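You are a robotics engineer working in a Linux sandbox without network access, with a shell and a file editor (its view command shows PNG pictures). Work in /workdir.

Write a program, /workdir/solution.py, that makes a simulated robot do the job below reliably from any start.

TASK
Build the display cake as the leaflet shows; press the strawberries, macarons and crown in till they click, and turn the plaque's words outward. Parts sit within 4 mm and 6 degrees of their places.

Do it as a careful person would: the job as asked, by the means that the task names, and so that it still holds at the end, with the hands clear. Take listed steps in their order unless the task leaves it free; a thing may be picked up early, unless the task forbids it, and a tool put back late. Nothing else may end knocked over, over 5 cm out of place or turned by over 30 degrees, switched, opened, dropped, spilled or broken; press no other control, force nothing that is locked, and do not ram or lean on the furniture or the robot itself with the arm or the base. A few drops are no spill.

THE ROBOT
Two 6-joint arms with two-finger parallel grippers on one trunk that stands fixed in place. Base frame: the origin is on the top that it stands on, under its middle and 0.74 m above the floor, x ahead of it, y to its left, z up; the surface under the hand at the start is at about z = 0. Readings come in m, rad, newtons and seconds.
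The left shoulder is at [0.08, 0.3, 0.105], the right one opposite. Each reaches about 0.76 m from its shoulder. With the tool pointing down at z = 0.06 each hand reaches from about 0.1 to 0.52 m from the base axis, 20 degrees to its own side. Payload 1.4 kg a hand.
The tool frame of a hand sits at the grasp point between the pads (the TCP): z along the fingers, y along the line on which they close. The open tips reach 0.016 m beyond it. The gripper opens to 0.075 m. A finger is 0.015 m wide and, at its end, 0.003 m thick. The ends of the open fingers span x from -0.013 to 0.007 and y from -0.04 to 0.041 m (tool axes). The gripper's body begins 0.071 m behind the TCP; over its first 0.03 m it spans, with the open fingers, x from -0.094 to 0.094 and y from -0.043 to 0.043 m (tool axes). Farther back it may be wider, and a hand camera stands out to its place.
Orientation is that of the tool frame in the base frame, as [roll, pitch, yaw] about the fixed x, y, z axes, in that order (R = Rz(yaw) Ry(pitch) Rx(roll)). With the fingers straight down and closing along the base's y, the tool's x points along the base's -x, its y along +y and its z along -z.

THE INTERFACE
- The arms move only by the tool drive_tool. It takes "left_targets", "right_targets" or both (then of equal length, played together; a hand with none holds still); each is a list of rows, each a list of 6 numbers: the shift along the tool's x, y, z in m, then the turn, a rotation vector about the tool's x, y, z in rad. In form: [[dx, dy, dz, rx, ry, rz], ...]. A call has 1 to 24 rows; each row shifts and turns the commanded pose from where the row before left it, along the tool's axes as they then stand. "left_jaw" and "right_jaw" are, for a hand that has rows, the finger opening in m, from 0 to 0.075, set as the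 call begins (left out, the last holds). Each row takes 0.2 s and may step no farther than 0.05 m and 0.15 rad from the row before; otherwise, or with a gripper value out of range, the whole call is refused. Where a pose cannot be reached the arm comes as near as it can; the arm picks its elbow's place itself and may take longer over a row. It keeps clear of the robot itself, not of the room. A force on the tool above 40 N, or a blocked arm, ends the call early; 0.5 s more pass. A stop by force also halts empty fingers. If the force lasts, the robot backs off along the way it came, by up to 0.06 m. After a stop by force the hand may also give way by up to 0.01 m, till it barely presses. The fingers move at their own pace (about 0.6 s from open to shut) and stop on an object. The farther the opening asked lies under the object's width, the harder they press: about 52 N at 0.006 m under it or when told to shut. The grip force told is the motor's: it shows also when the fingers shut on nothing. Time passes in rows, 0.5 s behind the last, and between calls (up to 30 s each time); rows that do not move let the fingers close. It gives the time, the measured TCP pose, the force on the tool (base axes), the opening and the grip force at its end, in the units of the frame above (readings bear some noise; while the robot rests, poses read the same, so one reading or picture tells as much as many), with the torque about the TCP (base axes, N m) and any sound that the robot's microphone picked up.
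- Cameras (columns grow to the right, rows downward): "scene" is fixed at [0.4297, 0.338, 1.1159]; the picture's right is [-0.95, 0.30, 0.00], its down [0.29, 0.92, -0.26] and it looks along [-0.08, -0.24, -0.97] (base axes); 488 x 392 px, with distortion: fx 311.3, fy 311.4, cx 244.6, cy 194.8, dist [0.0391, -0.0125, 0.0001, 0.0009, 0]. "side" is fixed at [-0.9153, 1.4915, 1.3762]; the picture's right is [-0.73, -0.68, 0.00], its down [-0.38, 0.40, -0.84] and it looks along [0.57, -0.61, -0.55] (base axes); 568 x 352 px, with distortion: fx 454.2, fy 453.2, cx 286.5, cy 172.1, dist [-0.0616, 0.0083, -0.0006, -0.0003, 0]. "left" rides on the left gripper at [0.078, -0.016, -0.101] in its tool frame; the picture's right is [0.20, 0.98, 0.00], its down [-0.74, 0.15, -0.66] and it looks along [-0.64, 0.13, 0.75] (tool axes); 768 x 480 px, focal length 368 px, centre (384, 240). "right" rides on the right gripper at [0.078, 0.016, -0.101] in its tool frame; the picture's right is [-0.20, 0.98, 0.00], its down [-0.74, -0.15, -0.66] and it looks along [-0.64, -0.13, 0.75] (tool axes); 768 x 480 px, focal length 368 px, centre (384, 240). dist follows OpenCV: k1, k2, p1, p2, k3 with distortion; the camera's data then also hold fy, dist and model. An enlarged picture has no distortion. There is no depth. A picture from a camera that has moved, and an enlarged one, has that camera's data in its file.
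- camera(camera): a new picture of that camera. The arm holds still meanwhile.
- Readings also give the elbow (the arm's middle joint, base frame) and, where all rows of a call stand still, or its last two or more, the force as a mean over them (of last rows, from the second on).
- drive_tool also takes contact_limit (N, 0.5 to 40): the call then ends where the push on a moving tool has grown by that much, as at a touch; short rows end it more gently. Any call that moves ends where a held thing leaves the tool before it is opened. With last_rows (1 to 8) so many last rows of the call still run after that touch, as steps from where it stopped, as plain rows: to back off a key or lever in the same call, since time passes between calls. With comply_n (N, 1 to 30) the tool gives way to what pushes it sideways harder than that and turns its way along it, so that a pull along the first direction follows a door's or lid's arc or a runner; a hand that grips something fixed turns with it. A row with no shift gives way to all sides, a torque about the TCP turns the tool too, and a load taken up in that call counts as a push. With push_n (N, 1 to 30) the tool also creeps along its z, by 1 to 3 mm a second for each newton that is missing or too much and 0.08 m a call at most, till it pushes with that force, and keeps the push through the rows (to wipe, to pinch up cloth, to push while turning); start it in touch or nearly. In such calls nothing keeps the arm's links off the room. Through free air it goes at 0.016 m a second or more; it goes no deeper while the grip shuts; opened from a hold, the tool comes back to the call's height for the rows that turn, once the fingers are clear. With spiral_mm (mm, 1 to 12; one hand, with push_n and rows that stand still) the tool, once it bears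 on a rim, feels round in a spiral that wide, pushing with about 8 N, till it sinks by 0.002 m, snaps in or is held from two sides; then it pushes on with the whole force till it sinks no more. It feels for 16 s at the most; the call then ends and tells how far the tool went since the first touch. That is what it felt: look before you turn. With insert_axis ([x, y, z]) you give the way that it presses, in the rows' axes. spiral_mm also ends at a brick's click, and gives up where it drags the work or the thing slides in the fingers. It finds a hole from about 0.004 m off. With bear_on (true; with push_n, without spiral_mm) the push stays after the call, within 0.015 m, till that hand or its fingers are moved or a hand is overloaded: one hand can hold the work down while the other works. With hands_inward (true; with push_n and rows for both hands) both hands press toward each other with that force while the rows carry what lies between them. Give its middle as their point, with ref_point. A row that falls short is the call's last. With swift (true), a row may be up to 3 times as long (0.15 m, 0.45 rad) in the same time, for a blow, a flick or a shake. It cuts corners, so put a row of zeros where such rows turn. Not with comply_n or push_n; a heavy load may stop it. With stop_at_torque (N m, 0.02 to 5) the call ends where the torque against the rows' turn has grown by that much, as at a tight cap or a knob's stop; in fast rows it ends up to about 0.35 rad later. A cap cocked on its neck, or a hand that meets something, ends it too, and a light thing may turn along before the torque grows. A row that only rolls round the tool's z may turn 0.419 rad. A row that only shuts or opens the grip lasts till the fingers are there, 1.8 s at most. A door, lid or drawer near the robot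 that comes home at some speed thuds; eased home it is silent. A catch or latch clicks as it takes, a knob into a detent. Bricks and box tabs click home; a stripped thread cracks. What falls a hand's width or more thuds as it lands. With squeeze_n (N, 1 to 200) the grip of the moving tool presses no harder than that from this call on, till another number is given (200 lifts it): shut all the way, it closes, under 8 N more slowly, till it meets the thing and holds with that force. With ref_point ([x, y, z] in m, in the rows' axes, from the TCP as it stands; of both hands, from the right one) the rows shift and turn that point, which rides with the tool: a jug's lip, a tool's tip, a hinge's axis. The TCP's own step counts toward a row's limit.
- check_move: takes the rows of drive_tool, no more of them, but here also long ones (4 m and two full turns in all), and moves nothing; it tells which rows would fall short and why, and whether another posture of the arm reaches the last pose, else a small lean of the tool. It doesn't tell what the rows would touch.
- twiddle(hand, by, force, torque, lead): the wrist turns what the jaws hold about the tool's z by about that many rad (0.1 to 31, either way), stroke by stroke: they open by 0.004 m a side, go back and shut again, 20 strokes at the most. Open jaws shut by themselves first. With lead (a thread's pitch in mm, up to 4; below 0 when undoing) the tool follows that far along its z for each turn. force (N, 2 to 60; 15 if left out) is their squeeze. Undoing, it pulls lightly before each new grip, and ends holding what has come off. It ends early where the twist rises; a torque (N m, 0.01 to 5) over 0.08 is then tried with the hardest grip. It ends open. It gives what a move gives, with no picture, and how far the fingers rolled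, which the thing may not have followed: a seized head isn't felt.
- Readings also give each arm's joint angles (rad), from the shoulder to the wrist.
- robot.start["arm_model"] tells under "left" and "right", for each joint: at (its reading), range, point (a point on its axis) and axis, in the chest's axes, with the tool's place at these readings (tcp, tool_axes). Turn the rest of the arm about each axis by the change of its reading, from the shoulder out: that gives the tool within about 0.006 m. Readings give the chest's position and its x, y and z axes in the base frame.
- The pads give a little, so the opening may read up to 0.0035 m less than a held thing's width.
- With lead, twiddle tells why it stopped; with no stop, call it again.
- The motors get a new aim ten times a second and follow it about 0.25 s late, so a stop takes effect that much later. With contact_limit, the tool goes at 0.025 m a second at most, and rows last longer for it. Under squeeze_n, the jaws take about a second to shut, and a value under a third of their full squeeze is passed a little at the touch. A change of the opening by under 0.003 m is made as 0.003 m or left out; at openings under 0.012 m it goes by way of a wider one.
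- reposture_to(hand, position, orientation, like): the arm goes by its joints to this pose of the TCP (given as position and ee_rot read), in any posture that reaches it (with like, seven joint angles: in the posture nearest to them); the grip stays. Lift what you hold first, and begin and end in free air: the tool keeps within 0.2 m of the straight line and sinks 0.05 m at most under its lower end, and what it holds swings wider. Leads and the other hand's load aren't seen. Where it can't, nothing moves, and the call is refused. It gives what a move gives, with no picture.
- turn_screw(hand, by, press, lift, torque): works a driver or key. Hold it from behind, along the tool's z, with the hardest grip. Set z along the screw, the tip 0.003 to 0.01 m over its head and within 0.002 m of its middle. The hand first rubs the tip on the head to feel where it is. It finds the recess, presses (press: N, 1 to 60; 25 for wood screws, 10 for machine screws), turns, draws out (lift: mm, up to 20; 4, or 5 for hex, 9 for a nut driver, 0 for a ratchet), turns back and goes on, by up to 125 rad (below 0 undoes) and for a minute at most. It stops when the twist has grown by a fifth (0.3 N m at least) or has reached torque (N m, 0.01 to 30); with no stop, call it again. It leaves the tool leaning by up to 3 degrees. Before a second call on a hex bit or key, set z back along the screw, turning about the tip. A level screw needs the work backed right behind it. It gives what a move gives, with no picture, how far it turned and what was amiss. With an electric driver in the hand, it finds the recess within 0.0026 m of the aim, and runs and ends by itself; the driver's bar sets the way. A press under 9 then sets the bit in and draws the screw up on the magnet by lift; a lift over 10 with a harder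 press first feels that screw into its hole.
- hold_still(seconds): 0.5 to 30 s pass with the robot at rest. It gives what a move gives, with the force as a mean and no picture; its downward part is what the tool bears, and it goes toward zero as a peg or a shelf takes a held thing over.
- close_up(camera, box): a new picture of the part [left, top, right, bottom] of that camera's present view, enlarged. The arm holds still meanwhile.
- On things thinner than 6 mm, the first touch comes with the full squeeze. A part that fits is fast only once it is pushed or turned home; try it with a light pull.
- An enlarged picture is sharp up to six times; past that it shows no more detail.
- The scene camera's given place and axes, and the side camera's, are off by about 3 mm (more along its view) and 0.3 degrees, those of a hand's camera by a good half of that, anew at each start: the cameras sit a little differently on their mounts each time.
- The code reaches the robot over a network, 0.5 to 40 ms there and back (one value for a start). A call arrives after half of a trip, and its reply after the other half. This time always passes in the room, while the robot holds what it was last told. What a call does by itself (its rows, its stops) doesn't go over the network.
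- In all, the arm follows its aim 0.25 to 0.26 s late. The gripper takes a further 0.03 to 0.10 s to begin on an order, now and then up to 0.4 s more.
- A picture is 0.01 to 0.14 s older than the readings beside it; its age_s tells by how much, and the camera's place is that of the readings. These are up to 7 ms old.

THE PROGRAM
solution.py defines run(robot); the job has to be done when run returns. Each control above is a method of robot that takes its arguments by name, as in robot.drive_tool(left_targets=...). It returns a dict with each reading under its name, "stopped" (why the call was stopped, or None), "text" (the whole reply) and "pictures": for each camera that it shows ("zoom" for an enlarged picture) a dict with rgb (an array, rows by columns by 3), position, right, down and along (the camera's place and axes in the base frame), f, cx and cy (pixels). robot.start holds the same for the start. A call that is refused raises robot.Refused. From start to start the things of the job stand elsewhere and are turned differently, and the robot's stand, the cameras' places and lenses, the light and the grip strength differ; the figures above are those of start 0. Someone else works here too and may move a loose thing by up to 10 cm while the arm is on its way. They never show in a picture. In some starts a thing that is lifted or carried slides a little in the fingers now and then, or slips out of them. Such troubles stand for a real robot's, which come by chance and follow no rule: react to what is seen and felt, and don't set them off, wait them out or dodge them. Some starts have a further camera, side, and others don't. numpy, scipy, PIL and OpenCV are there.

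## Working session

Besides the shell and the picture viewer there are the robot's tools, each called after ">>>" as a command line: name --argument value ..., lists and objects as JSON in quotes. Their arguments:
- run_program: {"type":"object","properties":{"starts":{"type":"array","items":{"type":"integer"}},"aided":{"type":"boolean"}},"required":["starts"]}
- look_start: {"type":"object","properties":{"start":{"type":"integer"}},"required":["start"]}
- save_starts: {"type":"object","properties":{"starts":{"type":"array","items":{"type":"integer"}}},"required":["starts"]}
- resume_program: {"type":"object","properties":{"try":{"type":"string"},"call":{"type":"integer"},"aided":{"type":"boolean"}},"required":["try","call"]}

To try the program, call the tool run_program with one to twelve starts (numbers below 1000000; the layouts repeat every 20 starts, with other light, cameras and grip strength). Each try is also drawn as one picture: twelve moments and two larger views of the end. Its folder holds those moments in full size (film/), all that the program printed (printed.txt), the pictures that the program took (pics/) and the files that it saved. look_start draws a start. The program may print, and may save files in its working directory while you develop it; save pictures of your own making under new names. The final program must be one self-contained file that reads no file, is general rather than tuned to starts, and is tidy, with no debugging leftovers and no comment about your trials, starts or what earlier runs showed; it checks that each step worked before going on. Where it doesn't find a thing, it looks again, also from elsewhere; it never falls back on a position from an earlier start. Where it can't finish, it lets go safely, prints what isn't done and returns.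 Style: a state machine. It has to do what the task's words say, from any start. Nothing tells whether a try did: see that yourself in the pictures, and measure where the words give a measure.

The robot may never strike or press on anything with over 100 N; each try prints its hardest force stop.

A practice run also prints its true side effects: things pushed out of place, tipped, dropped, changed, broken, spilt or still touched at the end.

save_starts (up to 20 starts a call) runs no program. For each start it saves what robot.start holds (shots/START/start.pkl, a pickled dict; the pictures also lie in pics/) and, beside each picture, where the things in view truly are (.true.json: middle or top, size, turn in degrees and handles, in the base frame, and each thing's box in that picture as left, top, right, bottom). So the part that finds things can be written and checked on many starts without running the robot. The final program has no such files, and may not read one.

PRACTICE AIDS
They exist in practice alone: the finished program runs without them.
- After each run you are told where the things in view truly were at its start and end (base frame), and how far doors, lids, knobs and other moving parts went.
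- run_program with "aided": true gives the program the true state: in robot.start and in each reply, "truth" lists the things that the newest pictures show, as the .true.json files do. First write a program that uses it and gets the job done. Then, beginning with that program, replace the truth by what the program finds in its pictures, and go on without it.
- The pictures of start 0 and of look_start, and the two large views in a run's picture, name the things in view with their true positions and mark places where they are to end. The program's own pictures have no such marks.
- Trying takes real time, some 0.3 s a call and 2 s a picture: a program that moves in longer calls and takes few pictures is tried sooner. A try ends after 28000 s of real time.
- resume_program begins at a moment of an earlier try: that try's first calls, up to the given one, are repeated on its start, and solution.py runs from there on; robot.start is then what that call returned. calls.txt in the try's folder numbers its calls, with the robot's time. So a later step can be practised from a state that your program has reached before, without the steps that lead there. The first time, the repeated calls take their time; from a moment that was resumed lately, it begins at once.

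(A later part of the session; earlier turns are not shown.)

```bash
cd /workdir && cat dev/mk.sh dev/skip.py dev/debug.py dev/lib.py dev/show.py dev/t35.py; ls runs; ls runs/013_start0 | head -30
```

```text
#!/bin/sh
cd /workdir; cat src/*.py dev/debug.py "$@" > solution.py; python3 -m py_compile solution.py

_J=Job.__init__
def _jinit(self,robot):
    _J(self,robot)
    for s in self.world.seats[:8]: s.given_up=True
Job.__init__=_jinit
MOST_TROUBLES=8


# ======== DEV ONLY
import pickle,time,traceback
np.set_printoptions(precision=1,suppress=True,linewidth=220)
DBG=dict(n=0,body=None,t0=time.time())
def mm(x): return np.round(np.asarray(x)*1000,1)
def say(*a): print('[%4.0f]'%DBG['body'].reply['t'],*a,flush=True)
def _draw(view,items,others=()):
    im=np.ascontiguousarray(np.clip(view.rgb[...,::-1],0,255)).astype('u1')
    for shape,pose in items:
        pts,n,i,o=outline(view,shape,pose,others,shape.radius<0.1,400)
        if not len(pts): continue
        px=view.project(apply(pose,pts));off,st=find_edges(view,px,n,i,o,3)
        for p,of,s in zip(px,off,st):
            cv2.circle(im,(int(round(p[0])),int(round(p[1]))),1,(255,0,0) if s>0.15 and abs(of)<1.2 else (255,0,255),-1)
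    return im
def dump(tag,view,items,extra=None):
    DBG['n']+=1;name='d%03d_%s'%(DBG['n'],tag)
    pass
    names={id(k.shape):k.name for k in KINDS};names.update({id(CAKE):'cake',id(STATION):'station',id(FINGER_SHAPES[0]):'f0',id(FINGER_SHAPES[1]):'f1',id(PALM_SHAPE):'palm'})
    pickle.dump(dict(jpg=cv2.imencode('.jpg',view.rgb.astype('u1'),[cv2.IMWRITE_JPEG_QUALITY,98,cv2.IMWRITE_JPEG_SAMPLING_FACTOR,cv2.IMWRITE_JPEG_SAMPLING_FACTOR_444])[1],f=view.f,centre=view.centre,pose=view.pose,white=view.white,covered=np.packbits(view.covered),screens=[(names.get(id(s)),T) for s,T in view.screens],items=[(names.get(id(s)),T) for s,T in items],extra=extra,truth=DBG['body'].robot.last_truth,
        bodies=[(names.get(id(s)),T) for s,T in DBG['world'].bodies()],station=DBG['world'].station),open(name+'.pkl','wb'))
    return name
class Spy:
    def __init__(s,robot): s._r=robot;s.last_truth=robot.start.get('truth');s.log=open('log.txt','w')
    def __getattr__(s,k):
        f=getattr(s._r,k)
        if not callable(f) or k=='Refused': return f
        def g(**kw):
            r=f(**kw)
            if r.get('truth'): s.last_truth=r['truth']
            if k not in('camera','close_up'):
                s.log.write('%s %s\n%s\n'%(k,{a:(len(b) if 'targets' in a else b) for a,b in kw.items()},' | '.join(l for l in r['text'].split('\n') if not any(w in l for w in('joint angles','elbow','chest','ee_rot','truth')))));s.log.flush()
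            return r
        return g
_B=Body.__init__
def _binit(self,robot): _B(self,Spy(robot));DBG['body']=self
Body.__init__=_binit
_W=World.__init__
def _winit(self): _W(self);DBG['world']=self
World.__init__=_winit
_hv=Body.hand_view
def _hand_view(self,arm,points=None):
    DBG['view']=_hv(self,arm,points);return DBG['view']
Body.hand_view=_hand_view
def tilt(T): return round(float(np.degrees(angle_between(T[:3,2],UP))))
def truth_of(kind,pose):
    L=[t for t in DBG['body'].robot.last_truth or [] if kind.name in t['name']]
    if not L or 'truth' not in DBG['body'].robot.start: return ''
    c=apply(pose,kind.shape.centre);t=min(L,key=lambda t:np.linalg.norm(c-t['centre']))
    ck=[k for k in DBG['body'].robot.start['truth'] if 'display' in k['name']][0]
    off=apply(DBG['cake0'],[-0.025,0,0.039])-ck['centre']
    return 'TRUE err %s tilt %d/%d'%(mm(c-off-t['centre']),tilt(pose),t['tilt'])
def wrap(cls,name):
    def deco(f):
        orig=getattr(cls,name)
        setattr(cls,name,lambda self,*a,**k:f(orig,self,*a,**k))
    return deco
def wsum(w): return {k.name:w.missing(k) for k in KINDS if w.missing(k)},'cake',mm(w.cake[:2,3]),'tilts',' '.join('%s%d'%(p.kind.name[:2],tilt(p.pose)) for p in w.parts if p.loose and p.kind not in(TIER,))
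@wrap(Eyes,'first_survey')
def _(o,self): o(self);DBG['cake0']=self.world.cake;say('survey',*wsum(self.world))
@wrap(Eyes,'survey')
def _(o,self,*a): r=o(self,*a);say('resurvey',a,*wsum(self.world));return r
@wrap(Eyes,'search')
def _(o,self,views):
    o(self,views)
    for k,v in views.items(): dump('scene_'+k,v,[(p.kind.shape,p.pose) for p in self.world.parts if not p.holder])
@wrap(Eyes,'calibrate')
def _(o,self,arm,*a): o(self,arm,*a);say('calib',arm.hand,arm.calibrated,mm(arm.errors).round(),arm.calibrate(),arm.white.round())
_rc=recognise
def recognise(*a,**k):
    DBG['s']=_rc(*a,**k);return DBG['s']
def sq(s): return '%sq%.2f sh%.2f'%('' if s else 'NONE ',s.quality,s.share)
@wrap(Eyes,'part_from_hand')
def _(o,self,arm,part):
    prior=part.pose;r=o(self,arm,part);s=DBG['s'];k=part.kind;P=prior if s.pose is None else s.pose
    n=dump('look_'+k.name,DBG['view'],[(k.shape,P)],dict(prior=prior))
    say(n,sq(s),'moved %s turned %.0f %s'%(mm(apply(P,k.shape.centre)-apply(prior,k.shape.centre)),np.degrees(angle_between(P[:3,2],prior[:3,2])),truth_of(k,P)))
    return r
@wrap(Eyes,'part_in_hand')
def _(o,self,arm,h):
    s=o(self,arm,h);k=h.part.kind;prior=inverse(arm.tool)@h.tool@h.hold;P=prior if s.pose is None else s.pose
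    n=dump(('held_' if h is arm else 'offered_')+k.name,DBG['view'],[(k.shape,P)],dict(prior=prior,tool=arm.tool,width=h.width,holder=h.tool))
    say(n,'w%.1f'%(h.width*1000),sq(s),'moved %s angle %.0f->%.0f side %s %s'%(mm(apply(P,k.shape.centre)-apply(prior,k.shape.centre)),np.degrees(hold_angle(prior)),np.degrees(hold_angle(P)),np.degrees(P[1,2]).round(1),truth_of(k,arm.tool@P)))
    return s
_fp=fit_pose
def fit_pose(views,shape,*a,**k):
    f=_fp(views,shape,*a,**k);DBG['fit']=(shape,f);return f
@wrap(Eyes,'seat_from_hand')
def _(o,self,arm,seat):
    p=o(self,arm,seat);sh,f=DBG['fit'];n=dump('seat',DBG['view'],[(sh,f.pose)])
    say(n,'sh %.2f n %d'%(f.share,f.count),mm(difference(p,self.world.cake@seat.local)));return p
@wrap(World,'in_seat')
def _(o,self,view,seat):
    r=o(self,view,seat);s=DBG['s'];prior=self.cake@seat.local;P=prior if s.pose is None else s.pose
    n=dump('check_'+seat.kind.name,view,[(seat.kind.shape,P)],dict(prior=prior))
    say(n,r,sq(s),mm(difference(P,prior)).round(),'nominal',truth_of(seat.kind,prior));return r
@wrap(Eyes,'read_words')
def _(o,self,part):
    r=o(self,part);say(dump('words',DBG['view'],[(PLAQUE.shape,part.pose)]),r);return r
@wrap(Body,'note')
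def _(o,self,reply):
    o(self,reply);extra=[l for l in reply['text'].split('\n') if not l.startswith(('left','right','t:','chest','stops so','truth'))]
    if DBG.get('push') is not None:
        a=DBG['push'];DBG['trace'].append('%.0fN %.1f%s'%(a.force[2],1000*(a.tool[2,3]-DBG['z0']),'*' if extra else ''))
    if extra: say('   >>',' | '.join(extra)[:200])
    return reply
@wrap(Body,'bear_down')
def _(o,self,arm,point,forces):
    DBG['push']=arm;DBG['trace']=['%.0fN %.1f'%(arm.force[2],1000*(arm.tool[2,3]-DBG['z0']))]
    r=o(self,arm,point,forces);DBG['push']=None;say('   bear',', '.join(DBG['trace']));return r
@wrap(Job,'lower')
def _(o,self,arm,tool,kind):
    DBG['z0']=tool[2,3];r=o(self,arm,tool,kind);say('   lower',r,mm(difference(arm.tool,tool)).round(1));return r
@wrap(Job,'take')
def _(o,self,arm,part,plan):
    before=arm.tool;r=o(self,arm,part,plan);say('   take','w %.1f'%(arm.width*1000),'F',arm.force,'shift',mm(difference(arm.tool,before))[:3]);return r
def _state(name):
    @wrap(Job,name)
    def _(o,self):
        t=time.process_time()
        if name=='press': DBG['z0']=self.seat.part.pose[2,3]+self.seat.kind.high+0.016
        r=o(self);p=self.plan
        if r in(State.PICK,State.PLACE,State.HAND_OVER):
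            say(r.name,p.arm.hand,(p.part.kind.name+' tilt %d at %s'%(tilt(p.part.pose),mm(p.part.middle).round())) if r is State.PICK else '' if r is State.HAND_OVER else 'seat %d'%self.world.seats.index(self.seat),
                'merit %.1f angle %.0f w %.0f tool tilt %d'%(p.merit,np.degrees(hold_angle(p.hold)),p.width*1000,180-tilt(p.tool)),'cpu %.1f'%(time.process_time()-t))
        elif r not in(State.CHOOSE,State.INSPECT,State.CHECK): say(r.name)
        return r
for _n in State:
    if _n is not State.DONE: _state(_n.name.lower())
import pickle,sys,glob,time
sys.path.insert(0,'/workdir/dev')
for _f in sorted(glob.glob('/workdir/src/*.py')): exec(compile(open(_f).read(),_f,'exec'))
from mont import mont
np.set_printoptions(precision=4,suppress=True,linewidth=200)
def draw(view,items,others=(),scale=1):
    im=np.ascontiguousarray(view.rgb[...,::-1]).astype('u1')
    if scale!=1: im=cv2.resize(im,None,fx=scale,fy=scale,interpolation=cv2.INTER_CUBIC)
    for shape,pose in items:
        pts,n,i,o=outline(view,shape,pose,others,shape.radius<0.1,1500)
        if not len(pts): continue
        px=view.project(apply(pose,pts));off,st=find_edges(view,px,n,i,o,3)
        for p,of,s in zip(px,off,st):
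            p=(p+0.5)*scale-0.5
            cv2.circle(im,(int(round(p[0])),int(round(p[1]))),1,(255,0,0) if s>0.15 and abs(of)<1.2 else (255,0,255),-1)
    return im
def survey(s): return pickle.load(open(f'/workdir/runs/{"005" if s<10 else "006"}_start{s}/survey.pkl','rb'))
def true_cake(tr): return frame(rot(2,np.radians(tr[0]['yaw']+90)),np.r_[tr[0]['centre'][:2],0])@frame(p=[0.025,0,0])
PAL=np.array([(255,255,255),(0,0,255),(0,200,0),(255,80,0),(255,120,255),(20,40,110),(0,190,255),(140,220,230),(150,170,170),(90,110,140),(40,40,40),(255,255,0)],'u1')
def labels(v): return PAL[v.odds.argmax(-1)]
def shapes():
    S={k.name:k.shape for k in KINDS};S.update(cake=CAKE,station=STATION,f0=FINGER_SHAPES[0],f1=FINGER_SHAPES[1],palm=PALM_SHAPE);return S
def load(path):
    if not path.endswith('.pkl'): path=glob.glob(path+'*.pkl')[0]
    d=pickle.load(open(path,'rb'));S=shapes()
    if 'jpg' in d: d['rgb']=cv2.imdecode(d['jpg'],1)
    v=View(dict(rgb=d['rgb'],f=d['f'],cx=d['centre'][0]+0.5,cy=d['centre'][1]+0.5),d['pose'],d['white'],[(S[n],T@frame(p=[0,{'f0':.0015,'f1':-.0015}.get(n,0)*('012_' in path),0])) for n,T in d['screens']])
    v.covered=np.unpackbits(d['covered'])[:v.covered.size].reshape(v.covered.shape)
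    d['view']=v;d['bodies']=[(S[n],T) for n,T in d['bodies']]
    if d['items']: d['name'],d['pose']=d['items'][0];d['kind']={k.name:k for k in KINDS}.get(d['name'])
    return d
def bundle(make,x0,sx,obs,rounds=6,reaches=(6,4,3,2.5,2.5,2.5),verbose=True):
    """obs: list of [view,pose]; make(x)->pieces"""
    x=np.array(x0,float);sx=np.array(sx,float)
    for r in range(rounds):
        sh=Shape(make(x),0.0008);alt=[Shape(make(x+0.01*e),0.0008) for e in np.eye(len(x))]
        H=np.diag(1/sx**2);g=(np.array(x0)-x)/sx**2;shares=[]
        for o in obs:
            v=o[0];f=fit_pose([v],sh,o[1],reaches=(reaches[r],reaches[r]),creases=True,spread=(0.01,)*3+(0.2,)*3);o[1]=f.pose;shares.append(f.share)
            pts,n,i,out=outline(v,sh,o[1],(),True,900);W=apply(o[1],pts);px=v.project(W);off,st=find_edges(v,px,n,i,out,reaches[r])
            w=np.where(st>0.08,st,0)/(1+(off/(reaches[r]/2.5))**2)**2
            from scipy.spatial import cKDTree
            # derivative: move points with nearest hull vertices
            d,j=cKDTree(sh.points).query(pts,2);wt=1/(d+1e-5);wt/=wt.sum(1,keepdims=True)
            Jx=np.stack([np.sum((v.project(apply(o[1],pts+np.einsum('nk,nkc->nc',wt,(a.points-sh.points)[j])))-px)*n,1)/0.01 for a in alt],1)
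            Jp=np.stack([np.sum((v.project(apply(nudged(o[1],e*1e-5),pts))-px)*n,1)/1e-5 for e in np.eye(6)],1)
            A=Jp.T@(Jp*w[:,None])+np.diag([1e4]*3+[25]*3);B=Jx.T@(Jp*w[:,None]);K=B@np.linalg.inv(A)
            H+=Jx.T@(Jx*w[:,None])-K@B.T;g+=Jx.T@(w*off)-K@(Jp.T@(w*off))
        x=x+np.linalg.solve(H,g)
        if verbose and r in(0,rounds-1): print(x.round(2),np.round(shares,2))
    print('sd',np.sqrt(np.diag(np.linalg.inv(H))).round(2))
    return x,Shape(make(x),0.0008)
def D(run,n):
    r,s=run.split('_');return load('/workdir/runs/%03d_start%s/d%03d_'%(int(r),s,int(n)))
def bundle2(make,x0,sx,obs,reaches=(8,6,4,3,2.5,2.5)):
    """obs: [view,pose,prior,spread,others]"""
    from scipy.spatial import cKDTree
    x=np.array(x0,float);sx=np.array(sx,float)
    for r in reaches:
        sh=Shape(make(x),0.0008);alt=[Shape(make(x+0.01*e),0.0008) for e in np.eye(len(x))]
        H=np.diag(1/sx**2);g=(np.array(x0)-x)/sx**2;shares=[]
        for o in obs:
            v=o[0];f=fit_pose([v],sh,o[1],o[4],(r,r),o[2],o[3],True);o[1]=f.pose;shares.append(f.share)
            pts,n,i,out=outline(v,sh,o[1],o[4],True,900);W=apply(o[1],pts);px=v.project(W);off,st=find_edges(v,px,n,i,out,r)
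            w=np.where(st>0.08,st,0)/(1+(off/(r/2.5))**2)**2/(1+max(r/5,.6)**2)
            d,j=cKDTree(sh.points).query(pts,2);wt=1/(d+1e-5);wt/=wt.sum(1,keepdims=True)
            Jx=np.stack([np.sum((v.project(apply(o[1],pts+np.einsum('nk,nkc->nc',wt,(a.points-sh.points)[j])))-px)*n,1)/0.01 for a in alt],1)
            Jp=np.stack([np.sum((v.project(apply(nudged(o[1],e*1e-5),pts))-px)*n,1)/1e-5 for e in np.eye(6)],1)
            A=Jp.T@(Jp*w[:,None])+np.diag(1/np.square(o[3]));B=Jx.T@(Jp*w[:,None]);K=B@np.linalg.inv(A)
            gp=Jp.T@(w*off)+difference(o[2],o[1])/np.square(o[3])
            H+=Jx.T@(Jx*w[:,None])-K@B.T;g+=Jx.T@(w*off)-K@gp
        x=x+np.linalg.solve(H,g)
    print(x.round(2),np.round(shares,2),'sd',np.sqrt(np.diag(np.linalg.inv(H))).round(2))
    return x,Shape(make(x),0.0008)
def true_poses(d,kind,run):
    """upright true poses (program's frame) of a kind in a dump"""
    d1=D(run,1);ck=[t for t in d1['truth'] if 'display' in t['name']][0];C=d1['bodies'][0][1]@inverse(true_cake([ck]))
    return [(C@frame(rot(2,np.radians(t['yaw'])),np.array(t['centre'])-UP*((kind.low+kind.high)/2+0.0005)),t['tilt']) for t in d['truth'] if kind.name in t['name']]
# python3 dev/show.py [-c cols] [-s scale] [-l] RUN:n ...   draws dumped fits
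exec(open('dev/lib.py').read())
a=sys.argv[1:];opt={'-c':4,'-s':0.5}
for k in opt:
    if k in a: i=a.index(k);opt[k]=float(a[i+1]);del a[i:i+2]
lab='-l' in a;raw='-r' in a;a=[x for x in a if x not in('-l','-r')]
ims=[];run=None
for it in a:
    if ':' in it: run,it=it.split(':')
    r,s=run.split('_');d=load('runs/%03d_start%s/d%03d_'%(int(r),s,int(it)));S=shapes()
    ims.append(draw(d['view'],[] if raw else [(S[n],T) for n,T in d['items']]))
    if lab: ims.append(labels(d['view']))
mont(ims,int(opt['-c']),opt['-s'],'view/a.png')
exec(open('dev/lib.py').read())
def make(x):
    r,z1,r2,z2,rw,rb,hb=x
    return [(lathe([(r-0.8,0),(r,1),(r,z1),(r2,z2)],16),BLUE),(drum(rw,z2,57,6),WHITE),(drum(rb,0,hb,24),PLYWOOD)]
x0=np.array([4,48,2,52,.6,10,14.]);sh=Shape(make(x0));obs=[]
for run,n in (('13_0',51),('13_0',52),('13_0',69),('13_11',42),('13_11',55),('13_11',71),('13_11',84)):
    d=D(run,n);P=min([P for P,t in true_poses(d,CANDLE,run)],key=lambda P:np.linalg.norm((P-d['pose'])[:3,3]))
    v=d['view'].window(apply(P,sh.centre),0.04,360);sp=(0.002,0.002,0.0003,0.01,0.01,0.5)
    f=fit_pose([v],sh,P,(),(14,10,8,5,4,3),None,sp,True);obs.append([v,f.pose,P,sp,()])
for n in range(2): x0,S=bundle2(make,x0,[1,2,1,2,.5,2,3],obs)
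ims=[draw(o[0],[(S,o[1])]) for o in obs[::2]]
for o,(run,n) in zip(obs,(('13_0',51),('13_0',52),('13_0',69),('13_11',42),('13_11',55),('13_11',71),('13_11',84))): print((1000*difference(o[1],o[2])).round(1),(1000*apply(inverse(D(run,1)['station']),o[1][:3,3])).round(1))
def make(x):
    rb,top,rk,rp,zp,R,a=x
    pieces=[(drum(56,9,12,48),GOLD)]+layers(rb,(12,23,26.5,28.5,32,43,top))
    pieces+=[(prism(rk,4,s+a,top,81),WHITE) for s in (0,np.pi/4)]+[hole(3.2,81)]
    return pieces+[(drum(rp,top,zp,12,at),PINK) for at in ring(R,4,np.pi/4)]
x0=np.array([50,52,14.4,8.2,66,36,0.]);sh=Shape(make(x0));obs=[];C=(('13_0',29),('13_0',33),('13_0',37),('13_11',27),('13_11',31),('13_15',27),('13_15',35),('13_15',39))
for run,n in C:
    d=D(run,n);P=true_poses(d,TIER,run)[0][0];v=d['view'];sp=(0.002,0.002,0.0005,0.005,0.005,0.05)
    f=fit_pose([v],sh,P,(),(14,10,8,5,4,3),None,sp,True);obs.append([v,f.pose,P,sp,()])
for n in range(2): x0,S=bundle2(make,x0,[1,2,1,1,2,1,.1],obs)
ims+=[draw(o[0].window(apply(o[1],[0,0,.06]),.06,360),[(S,o[1])]) for o in obs]
for o in obs: print((1000*difference(o[1],o[2])).round(1))
mont(ims,4,1,'view/a.png')
002_start8
003_start8
004_start8
005_start0
005_start1
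005_start2
005_start3
005_start4
005_start5
005_start6
005_start7
005_start8
005_start9
006_start10
006_start11
006_start12
006_start13
006_start14
006_start15
006_start16
006_start17
006_start18
006_start19
007_start0
007_start4
007_start8
008_start8
009_start12
009_start18
010_start0
011_start0
012_start0
013_start0
013_start11
013_start15
013_start6
calls.txt
d001_scene_middle.pkl
d002_scene_left.pkl
d003_scene_right.pkl
d004_look_pillar.pkl
d005_held_pillar.pkl
d006_seat.pkl
d007_held_pillar.pkl
d008_check_pillar.pkl
d009_look_pillar.pkl
d010_held_pillar.pkl
d011_seat.pkl
d012_held_pillar.pkl
d013_check_pillar.pkl
d014_look_pillar.pkl
d015_held_pillar.pkl
d016_seat.pkl
d017_held_pillar.pkl
d018_check_pillar.pkl
d019_look_pillar.pkl
d020_held_pillar.pkl
d021_offered_pillar.pkl
d022_held_pillar.pkl
d023_seat.pkl
d024_held_pillar.pkl
d025_check_pillar.pkl
d026_scene_left.pkl
d027_scene_right.pkl
d028_scene_middle.pkl
d029_look_tier.pkl
```

```bash
cd /workdir && cat runs/013_start0/printed.txt | cut -c1-220; echo; cat runs/013_start15/printed.txt | cut -c1-220 | tail -45
```

```text
[   9] survey {} cake [361.6  15.5] tilts ca0 ca0 ca0 ca0 pl0 st107 st95 st108 st89 ma0 ma1 ma2 ma160 cr1 pi89 pi1 pi0 pi2
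[   9] CALIBRATE
[ 105] calib left True [ -4.   6.  -0.  27.  22.  35.  10. -13.   0.  -4. -14.   0.  -1.  -0.   0.  -0.   0.] [0.8 0.6 0.4 0.4 0.8 0.4] [254. 230. 198.]
[ 105] CALIBRATE
[ 154] calib right True [ -4.  -3.  -3. -84.  15.  41. -16. -13.  -0. -10.  -9.  -1.   0.   1.   0.   0.   0.] [0.3 0.6 0.6 0.3 0.2 0.4] [210. 195. 164.]
[ 154] CALIBRATE
[ 154] PICK right pillar tilt 2 at [ 432. -260.   46.] merit -0.2 angle 20 w 15 tool tilt 19 cpu 6.1
[ 164] d004_look_pillar q0.84 sh0.95 moved [-0.5  1.   1.3] turned 2 TRUE err [-0.3  0.6  0.8] tilt 0/0
[ 170]    take w 14.6 F [ 0.7 -0.5  0.2] shift [-0.   0.1  0.1]
[ 171] d005_held_pillar w14.6 q0.35 sh0.87 moved [-0.1  0.7  1.6] angle 20->20 side 1.2 TRUE err [-0.9  0.1  1.4] tilt 1/0
[ 171] PLACE right seat 10 merit -0.4 angle 20 w 17 tool tilt 20 cpu 0.4
[ 174] d006_seat sh 0.89 n 134 [ 0.5 -0.4  0.2 -3.  -1.5  3.3]
[ 174] d007_held_pillar w14.6 NONE q-0.06 sh0.71 moved [-0.5 -0.4  0.4] angle 20->20 side 0.3 TRUE err [-0.7  0.1  0.4] tilt 1/1
[ 184]    bear 2N 0.8, 5N 0.7, 2N 0.9
[ 184]    lower True [-0.8  0.8  0.9 -2.  -2.   9.4]
[ 187] d008_check_pillar True q0.21 sh0.86 [-0.  0.  0. -3.  5. 40.] nominal TRUE err [-0.5 -0.1 -0.5] tilt 0/0
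[ 187] PICK right pillar tilt 1 at [ 376. -248.   46.] merit -0.4 angle 30 w 18 tool tilt 29 cpu 5.2
[ 196] d009_look_pillar q0.64 sh0.95 moved [-0.6  0.2  1.5] turned 1 TRUE err [-1.   0.4  1. ] tilt 0/0
[ 200]    take w 16.3 F [-0.3 -0.4  1.6] shift [ 0.1 -0.1 -0.3]
[ 202] d010_held_pillar w16.3 q0.49 sh0.89 moved [ 0.6  0.6 -0.9] angle 30->30 side -0.7 TRUE err [-0.7 -0.3  1.3] tilt 1/1
[ 202] PLACE right seat 11 merit -0.6 angle 30 w 18 tool tilt 30 cpu 0.3
[ 205] d011_seat sh 0.96 n 112 [-0.1 -0.1  0.6 -2.3 -1.2  2.1]
[ 205] d012_held_pillar w16.3 q0.13 sh0.81 moved [-0.   0.4  0.3] angle 30->30 side -0.6 TRUE err [-1.  -0.2  1.3] tilt 0/0
[ 212]    bear 1N 0.8, 1N -0.4, 1N -0.1
[ 212]    lower True [-0.9  0.8 -0.1  2.1 -3.4 -3. ]
[ 216] d013_check_pillar True q0.13 sh0.85 [-0.  0.  1. -6.  2. 69.] nominal TRUE err [-1.  -0.3 -0.5] tilt 0/0
[ 216] PICK right pillar tilt 0 at [ 394. -402.   46.] merit -0.4 angle 30 w 18 tool tilt 30 cpu 3.3
[ 223] d014_look_pillar q0.84 sh0.77 moved [-0.1  0.9  1.6] turned 0 TRUE err [-0.2 -0.1  1.1] tilt 0/0
[ 228]    take w 16.7 F [-1.2 -0.2  0. ] shift [ 0.8  1.2 -0.1]
[ 230] d015_held_pillar w16.7 q0.68 sh0.88 moved [ 3.   0.9 -0.9] angle 30->31 side -1.5 TRUE err [0.  0.1 1.4] tilt 2/2
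[ 230] PLACE right seat 9 merit -0.8 angle 31 w 19 tool tilt 31 cpu 0.3
[ 235] d016_seat sh 0.91 n 95 [ 0.  -0.4  0.9 -1.2 -0.2  5.5]
[ 235] d017_held_pillar w16.7 q0.41 sh0.83 moved [ 0.5 -0.3 -0.3] angle 31->31 side -1.1 TRUE err [-1.4  0.2  0.7] tilt 0/0
[ 244]    bear 3N -0.8, 3N -1.1, -1N -0.7
[ 244]    lower True [-1.2  0.1 -0.7  5.9 -3.   7.2]
[ 247] d018_check_pillar True q0.33 sh0.95 [ 0. -0.  1. -4.  1.  8.] nominal TRUE err [-1.3 -0.6 -0.5] tilt 0/0
[ 247] PICK right pillar tilt 89 at [ 532. -279.   10.] merit -10.8 angle -80 w 18 tool tilt 12 cpu 1.6
[ 254] d019_look_pillar q0.80 sh0.95 moved [-1.9 -1.5  1.1] turned 1 TRUE err [-1.6 -1.4  1.8] tilt 90/90
[ 260]    take w 16.3 F [ 3.3  0.4 -0.6] shift [1.1 0.4 2.1]
[ 261] d020_held_pillar w16.3 NONE q0.16 sh0.58 moved [-0.6  0.3  3.3] angle -80->-73 side -0.4 TRUE err [-3.6 -3.5 -0.1] tilt 83/90
[ 261] HAND_OVER left  merit -1.1 angle 20 w 18 tool tilt 45 cpu 0.8
[ 271] d021_offered_pillar w16.3 q0.41 sh0.87 moved [-0.2  1.3 -1.6] angle -160->-161 side -6.0 TRUE err [-1.5 -0.2  1.3] tilt 124/56
[ 275]    take w 16.7 F [0.4 1.3 1.6] shift [ 0.1  0.8 -0.7]
[ 277] d022_held_pillar w16.7 q0.66 sh0.81 moved [ 1.  -0.7 -2.1] angle 20->20 side 0.1 TRUE err [-2.8 -0.   2.2] tilt 56/57
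[ 277] PLACE left seat 8 merit -0.6 angle 20 w 19 tool tilt 20 cpu 0.3
[ 288] d023_seat sh 0.88 n 94 [-1.  -0.   0.4 -1.1 -0.4  2.9]
[ 288] d024_held_pillar w16.7 q0.44 sh0.89 moved [-0.7  0.2  0.6] angle 20->20 side 0.2 TRUE err [-1.9  0.2  1. ] tilt 0/0
[ 297]    bear 3N 0.6, 3N 0.2, 4N 0.7
[ 297]    lower True [ -0.3  -0.8   0.7  -5.1  -5.3 -13.5]
[ 300] d025_check_pillar True q0.40 sh0.88 [  -0.   -0.    1.    2.    3. -111.] nominal TRUE err [-0.8  1.3 -0.5] tilt 0/0
[ 300] REVIEW
[ 306] resurvey () {} cake [361.6  15.5] tilts ca0 ca0 ca0 ca0 pl0 st107 st95 st108 st89 ma0 ma1 ma2 ma160 cr1
[ 306] PICK left tier tilt 0 at [ 261. -219.   50.] merit -1.9 angle 30 w 27 tool tilt 30 cpu 0.1
[ 316] d029_look_tier NONE q0.49 sh0.46 moved [-0.1  1.   0.2] turned 0 TRUE err [-0.9 -0.2 -0.4] tilt 0/0
pick: the tier isn't where it was
[ 326] resurvey () {} cake [361.6  15.5] tilts ca0 ca0 ca0 ca0 pl0 st107 st95 st108 st89 ma0 ma1 ma2 ma160 cr1
[ 326] CALIBRATE
[ 326] PICK left tier tilt 0 at [ 261. -219.   50.] merit -1.9 angle 30 w 27 tool tilt 30 cpu 0.1
[ 337] d033_look_tier q0.49 sh0.58 moved [0.5 0.4 0.5] turned 1 TRUE err [-0.4 -1.  -0.1] tilt 1/0
[ 343]    take w 24.8 F [-1.5  5.9 -0.4] shift [-0.3  0.5 -0.1]
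[ 344] d034_held_tier w24.8 q0.67 sh0.80 moved [ 2.5 -0.   1.5] angle 30->32 side -0.3 TRUE err [-0.1  0.5  2. ] tilt 2/2
[ 344] PLACE left seat 12 merit -1.4 angle 32 w 27 tool tilt 32 cpu 0.6
[ 348] d035_seat sh 0.77 n 245 [0. 0. 0. 0. 0. 0.]
[ 348] d036_held_tier w24.8 q0.71 sh0.77 moved [-0.   0.5  0.2] angle 32->32 side -0.2 TRUE err [-0.3  0.7  1.6] tilt 1/0
[ 359]    bear 2N 2.4, 4N 1.4, -2N 2.1
[ 359]    lower True [ -0.5   0.8   2.1 -12.8  -2.9   2.1]
[ 362] d037_check_tier True q0.39 sh0.68 [ -0.  -1.   1. -14. -19. -24.] nominal TRUE err [-1.1  1.  -0.5] tilt 0/0
[ 362] REVIEW
[ 367] resurvey () {} cake [361.6  15.5] tilts ca0 ca0 ca0 ca0 pl0 st107 st95 st108 st89 ma0 ma1 ma2 ma160 cr1
[ 367] PICK left crown tilt 1 at [222. 274.  16.] merit -2.5 angle 30 w 31 tool tilt 29 cpu 0.3
[ 373] d041_look_crown q0.41 sh0.66 moved [ 1.5  0.9 -0.3] turned 7 
[ 378]    take w 29.2 F [0.7 0.1 1.2] shift [ 0.2 -0.2 -0. ]
[ 380] d042_held_crown w29.2 NONE q-0.16 sh0.31 moved [ 8.7 -0.4  2.9] angle 30->63 side 0.6 
[ 380] PLACE left seat 13 merit -2.5 angle 30 w 31 tool tilt 30 cpu 0.5
[ 384] d043_seat sh 0.62 n 123 [ -0.8  -0.8   2.5  -2.3  -0.6 -15.7]
[ 384] d044_held_crown w29.2 q0.50 sh0.51 moved [ 8.2 -0.7  4.1] angle 30->28 side -2.4 
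[ 392]    bear 5N 5.1, 9N 3.3, -2N 3.8
[ 392]    lower True [  0.2  -0.8   3.8 -26.5 -31.5  -4.1]
[ 398]    >> heard: snap
[ 400]    bear -2N 3.8, 7N 1.5, 14N -0.1, 13N -1.5, 21N -4.2, 24N -8.7, 29N -10.4*, -4N 1.6
place: a straight move is out of reach
[ 410] resurvey () {} cake [361.6  15.5] tilts ca0 ca0 ca0 ca0 pl0 st107 st95 st108 st89 ma0 ma1 ma2 ma160
[ 410] CALIBRATE
[ 410] REVIEW
[ 412] resurvey () {} cake [361.6  15.5] tilts ca0 ca0 ca0 ca0 pl0 st107 st95 st108 st89 ma0 ma1 ma2 ma160
[ 412] PICK right candle tilt 0 at [ 227. -374.   38.] merit -1.2 angle 40 w 7 tool tilt 40 cpu 2.5
[ 420] d051_look_candle q0.85 sh0.57 moved [13.3  8.2  1.7] turned 2 TRUE err [13.6  2.9  1.2] tilt 2/0
[ 421] d052_look_candle q0.87 sh0.51 moved [-4.2 -3.1  0.2] turned 1 TRUE err [ 9.4 -0.2  1.4] tilt 1/0
pick: the right fingers missed the candle
[ 430] resurvey () {} cake [361.6  15.6] tilts ca0 ca0 ca0 pl0 st107 st95 st108 st89 ma0 ma1 ma2 ma160 ca2
[ 430] CALIBRATE
[ 430] PICK right candle tilt 2 at [ 226. -374.   38.] merit -1.2 angle 40 w 7 tool tilt 38 cpu 1.7
[ 437] d056_look_candle q0.78 sh0.49 moved [10.5  6.9  1.9] turned 7 TRUE err [9.3 1.6 1.5] tilt 7/0
[ 438] d057_look_candle q0.89 sh0.60 moved [-1.5  0.7  0.6] turned 8 TRUE err [7.8 2.2 2.1] tilt 1/0
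[ 440] d058_look_candle q0.87 sh0.54 moved [1.1 0.3 0.5] turned 0 TRUE err [8.9 2.5 2.6] tilt 2/0
pick: the right fingers missed the candle
[ 454] resurvey () {} cake [361.6  15.5] tilts pl0 st107 st95 st108 st89 ma0 ma1 ma2 ma160 ca6 ca3 ca2 ca1
[ 454] CALIBRATE
[ 454] PICK right candle tilt 6 at [ 256. -415.   28.] merit -1.1 angle 40 w 7 tool tilt 34 cpu 1.6
[ 460] d062_look_candle NONE q-0.01 sh0.34 moved [ 45.5  -1.7 -23.6] turned 84 TRUE err [ 43.5 -13.9 -34.2] tilt 90/10
pick: the candle isn't where it was
[ 462] resurvey () {} cake [361.6  15.5] tilts pl0 st107 st95 st108 st89 ma0 ma1 ma2 ma160 ca3 ca2 ca1 ca6
[ 462] CALIBRATE
[ 462] PICK right candle tilt 6 at [ 256. -415.   28.] merit -1.1 angle 40 w 7 tool tilt 34 cpu 1.6
[ 467] d066_look_candle q0.25 sh0.72 moved [ 31.9   1.5 -25. ] turned 97 TRUE err [ 30.  -11.1 -35.6] tilt 91/10
[ 467] PICK right candle tilt 1 at [ 292. -356.   38.] merit -1.2 angle 40 w 7 tool tilt 39 cpu 1.6
[ 472] d067_look_candle q0.21 sh0.75 moved [7.7 7.  0.6] turned 6 TRUE err [6.6 2.  0.1] tilt 7/0
[ 474] d068_look_candle q0.89 sh0.55 moved [2.6 4.2 0.2] turned 8 TRUE err [9.2 6.2 0.4] tilt 1/0
[ 475] d069_look_candle q0.86 sh0.60 moved [-0.   0.6  0.5] turned 1 TRUE err [9.1 6.8 0.8] tilt 0/0
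pick: the right fingers missed the candle
[ 491] resurvey () {'candle': 1} cake [361.6  15.5] tilts pl0 st107 st95 st108 st89 ma0 ma1 ma2 ma160 ca4 ca6 ca7
[ 491] CALIBRATE
[ 491] PICK right candle tilt 7 at [ 434. -368.   38.] merit -1.1 angle 40 w 7 tool tilt 33 cpu 1.3
[ 496] d073_look_candle q0.76 sh0.64 moved [12.   5.4  1.6] turned 4 TRUE err [11.9  0.2  0.9] tilt 7/8
[ 498] d074_look_candle q0.87 sh0.55 moved [-2.6  2.3  0.6] turned 0 TRUE err [9.3 2.6 1.5] tilt 7/8
[ 504]    take w 6.5 F [-3.2  0.4 -0.2] shift [ 0.4 -0.1 -0.1]
[ 506] d075_held_candle w6.5 q0.66 sh0.86 moved [ 1.9  0.6 -8.1] angle 40->61 side -1.6 TRUE err [-0.   1.1  4.1] tilt 27/7
[ 506] PLACE right seat 16 merit -4.4 angle 61 w 8 tool tilt 61 cpu 0.2
[ 510] d076_seat sh 0.67 n 213 [0. 0. 0. 0. 0. 0.]
[ 510] d077_held_candle w6.5 q0.51 sh0.70 moved [-0.4  0.9  1.1] angle 61->61 side 0.8 TRUE err [-1.7  0.7  2.8] tilt 5/17
[ 522]    bear 3N 2.1, 2N -8.5, -4N -5.0
[ 522]    lower True [-11.1 -15.3  -5.  -11.   15.6   0.1]
[ 524]    >> heard: thud, thud
[ 525] d078_check_candle False NONE q-0.16 sh0.44 [ -1.   1.   1. -18. -10. -35.] nominal TRUE err [112.5 106.9 209.5] tilt 0/90
[ 528] d079_check_candle False NONE q-0.91 sh0.06 [-0.  0.  0. -5. -1.  3.] nominal TRUE err [112.5 106.9 209.5] tilt 0/90
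[ 531] d080_check_candle False NONE q-0.53 sh0.15 [0. 0. 0. 3. 5. 3.] nominal TRUE err [112.5 106.9 209.5] tilt 0/90
check: the candle isn't in its seat
[ 534] d081_check_candle False NONE q-0.12 sh0.21 [ 0. -0.  0.  1.  4. -2.] nominal TRUE err [112.5 106.8 209.5] tilt 0/90
[ 534] d082_check_candle False NONE q0.00 sh0.00 [0. 0. 0. 0. 0. 0.] nominal TRUE err [112.5 106.8 209.5] tilt 0/90
[ 534] d083_check_candle False NONE q-0.03 sh0.25 [  0.   1.  -0. -23.   1.   2.] nominal TRUE err [112.5 106.8 209.5] tilt 0/90
[ 534] resurvey () {'candle': 1} cake [361.6  15.5] tilts pl0 st107 st95 st108 st89 ma0 ma1 ma2 ma160 ca92 ca5 ca7
[ 534] CALIBRATE
[ 534] PICK right candle tilt 7 at [ 419. -432.   28.] merit -1.1 angle 40 w 7 tool tilt 33 cpu 1.3
[ 540] d087_look_candle NONE q-0.11 sh0.34 moved [ 36.8  10.5 -23. ] turned 83 TRUE err [ 36.9  -1.5 -33.7] tilt 88/8
pick: the candle isn't where it was
[ 542] DONE
Not done: strawberry, strawberry, strawberry, strawberry, macaron, macaron, macaron, macaron, candle, candle, candle, candle, plaque

[ 302] resurvey () {} cake [341.7   2.8] tilts ca0 st90 st92 st107 st90 ma2 ma33 ma1 ma40 ca1 ca2 ca1 pl2 cr2
[ 302] CALIBRATE
[ 302] PICK left tier tilt 0 at [ 219. -221.   50.] merit -2.0 angle 40 w 27 tool tilt 40 cpu 0.1
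[ 312] d035_look_tier q0.39 sh0.54 moved [ 0.7 -0.2  0.5] turned 0 TRUE err [ 0.2 -0.7 -0. ] tilt 1/0
[ 317]    take w 24.8 F [-2.5  5.1  0.1] shift [-0.  -0.6  1. ]
[ 319] d036_held_tier w24.8 q0.62 sh0.77 moved [ 0.8 -0.4 -1.4] angle 40->41 side 0.2 TRUE err [ 0.8 -0.4  2.4] tilt 3/3
[ 319] PLACE left seat 12 merit -2.1 angle 41 w 27 tool tilt 41 cpu 0.7
[ 323] d037_seat sh 0.91 n 242 [0. 0. 0. 0. 0. 0.]
[ 323] d038_held_tier w24.8 q0.66 sh0.77 moved [0.3 0.  0.2] angle 41->41 side 0.2 TRUE err [-0.2  0.3  1.3] tilt 1/0
[ 333]    bear 3N 0.8, 6N 0.0, -1N 1.0
[ 333]    lower True [ 0.6  0.6  1.  -7.3 -3.4 -4. ]
[ 336] d039_check_tier True q0.30 sh0.58 [  1.   0.   0. -20. -11.  12.] nominal TRUE err [-0.2  0.2 -0.5] tilt 0/0
[ 336] REVIEW
[ 342] resurvey () {} cake [341.7   2.8] tilts ca0 st90 st92 st107 st90 ma2 ma33 ma1 ma40 ca1 ca2 ca1 pl2 cr2
[ 342] PICK right crown tilt 2 at [150. 228.  16.] merit -2.3 angle 40 w 31 tool tilt 38 cpu 0.3
[ 351] d043_look_crown q0.26 sh0.67 moved [ 0.5 -0.1  1.8] turned 5 
pick: the right fingers missed the crown
[ 364]    >> heard: thud
[ 366] resurvey () {} cake [341.7   2.8] tilts ca0 st90 st92 st107 st90 ma2 ma33 ma1 ma40 ca1 ca2 ca1 pl2 cr3
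[ 366] CALIBRATE
[ 366] PICK right crown tilt 3 at [150. 228.  18.] merit -5.1 angle 40 w 31 tool tilt 43 cpu 0.3
[ 374] d047_look_crown NONE q0.00 sh0.00 moved [0. 0. 0.] turned 0 
pick: the crown isn't where it was
[ 384] resurvey () {} cake [341.7   2.8] tilts ca0 st90 st92 st107 st90 ma2 ma33 ma1 ma40 ca1 ca2 ca1 pl2 cr1
[ 384] CALIBRATE
[ 384] PICK right crown tilt 1 at [149. 228.  16.] merit -2.3 angle 40 w 31 tool tilt 39 cpu 0.2
[ 393] d051_look_crown NONE q0.00 sh0.00 moved [0. 0. 0.] turned 0 
pick: the crown isn't where it was
[ 402] resurvey () {} cake [341.7   2.8] tilts ca0 st90 st92 st107 st90 ma2 ma33 ma1 ma40 ca1 ca2 ca1 pl2 cr2
[ 402] CALIBRATE
[ 402] PICK right crown tilt 2 at [149. 228.  16.] merit -2.3 angle 40 w 31 tool tilt 39 cpu 0.3
[ 411] d055_look_crown NONE q0.00 sh0.00 moved [0. 0. 0.] turned 0 
pick: the crown isn't where it was
[ 416] resurvey () {} cake [341.7   2.7] tilts ca0 st90 st92 st107 st90 ma2 ma33 ma1 ma40 ca1 ca2 ca1 pl2 cr2
[ 416] CALIBRATE
[ 416] PICK right crown tilt 2 at [149. 228.  16.] merit -2.3 angle 40 w 31 tool tilt 38 cpu 0.3
[ 421] d059_look_crown NONE q0.00 sh0.00 moved [0. 0. 0.] turned 0 
pick: the crown isn't where it was
[ 421] resurvey () {} cake [341.6   2.7] tilts ca0 st90 st92 st107 st90 ma2 ma33 ma1 ma40 ca1 ca2 ca1 pl2 cr2
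[ 421] CALIBRATE
[ 421] PICK right crown tilt 2 at [149. 228.  16.] merit -2.4 angle 40 w 31 tool tilt 38 cpu 0.2
[ 440] d063_look_crown NONE q0.00 sh0.00 moved [0. 0. 0.] turned 0 
pick: the crown isn't where it was
[ 448] DONE
Not done: strawberry, strawberry, strawberry, strawberry, macaron, macaron, macaron, macaron, crown, candle, candle, candle, candle, plaque
```

```bash
cd /workdir && python3 dev/show.py -c 3 -s 0.7 -r 13_0:51 52 69 13_11:42 55 71
```

```text
(no output)
```

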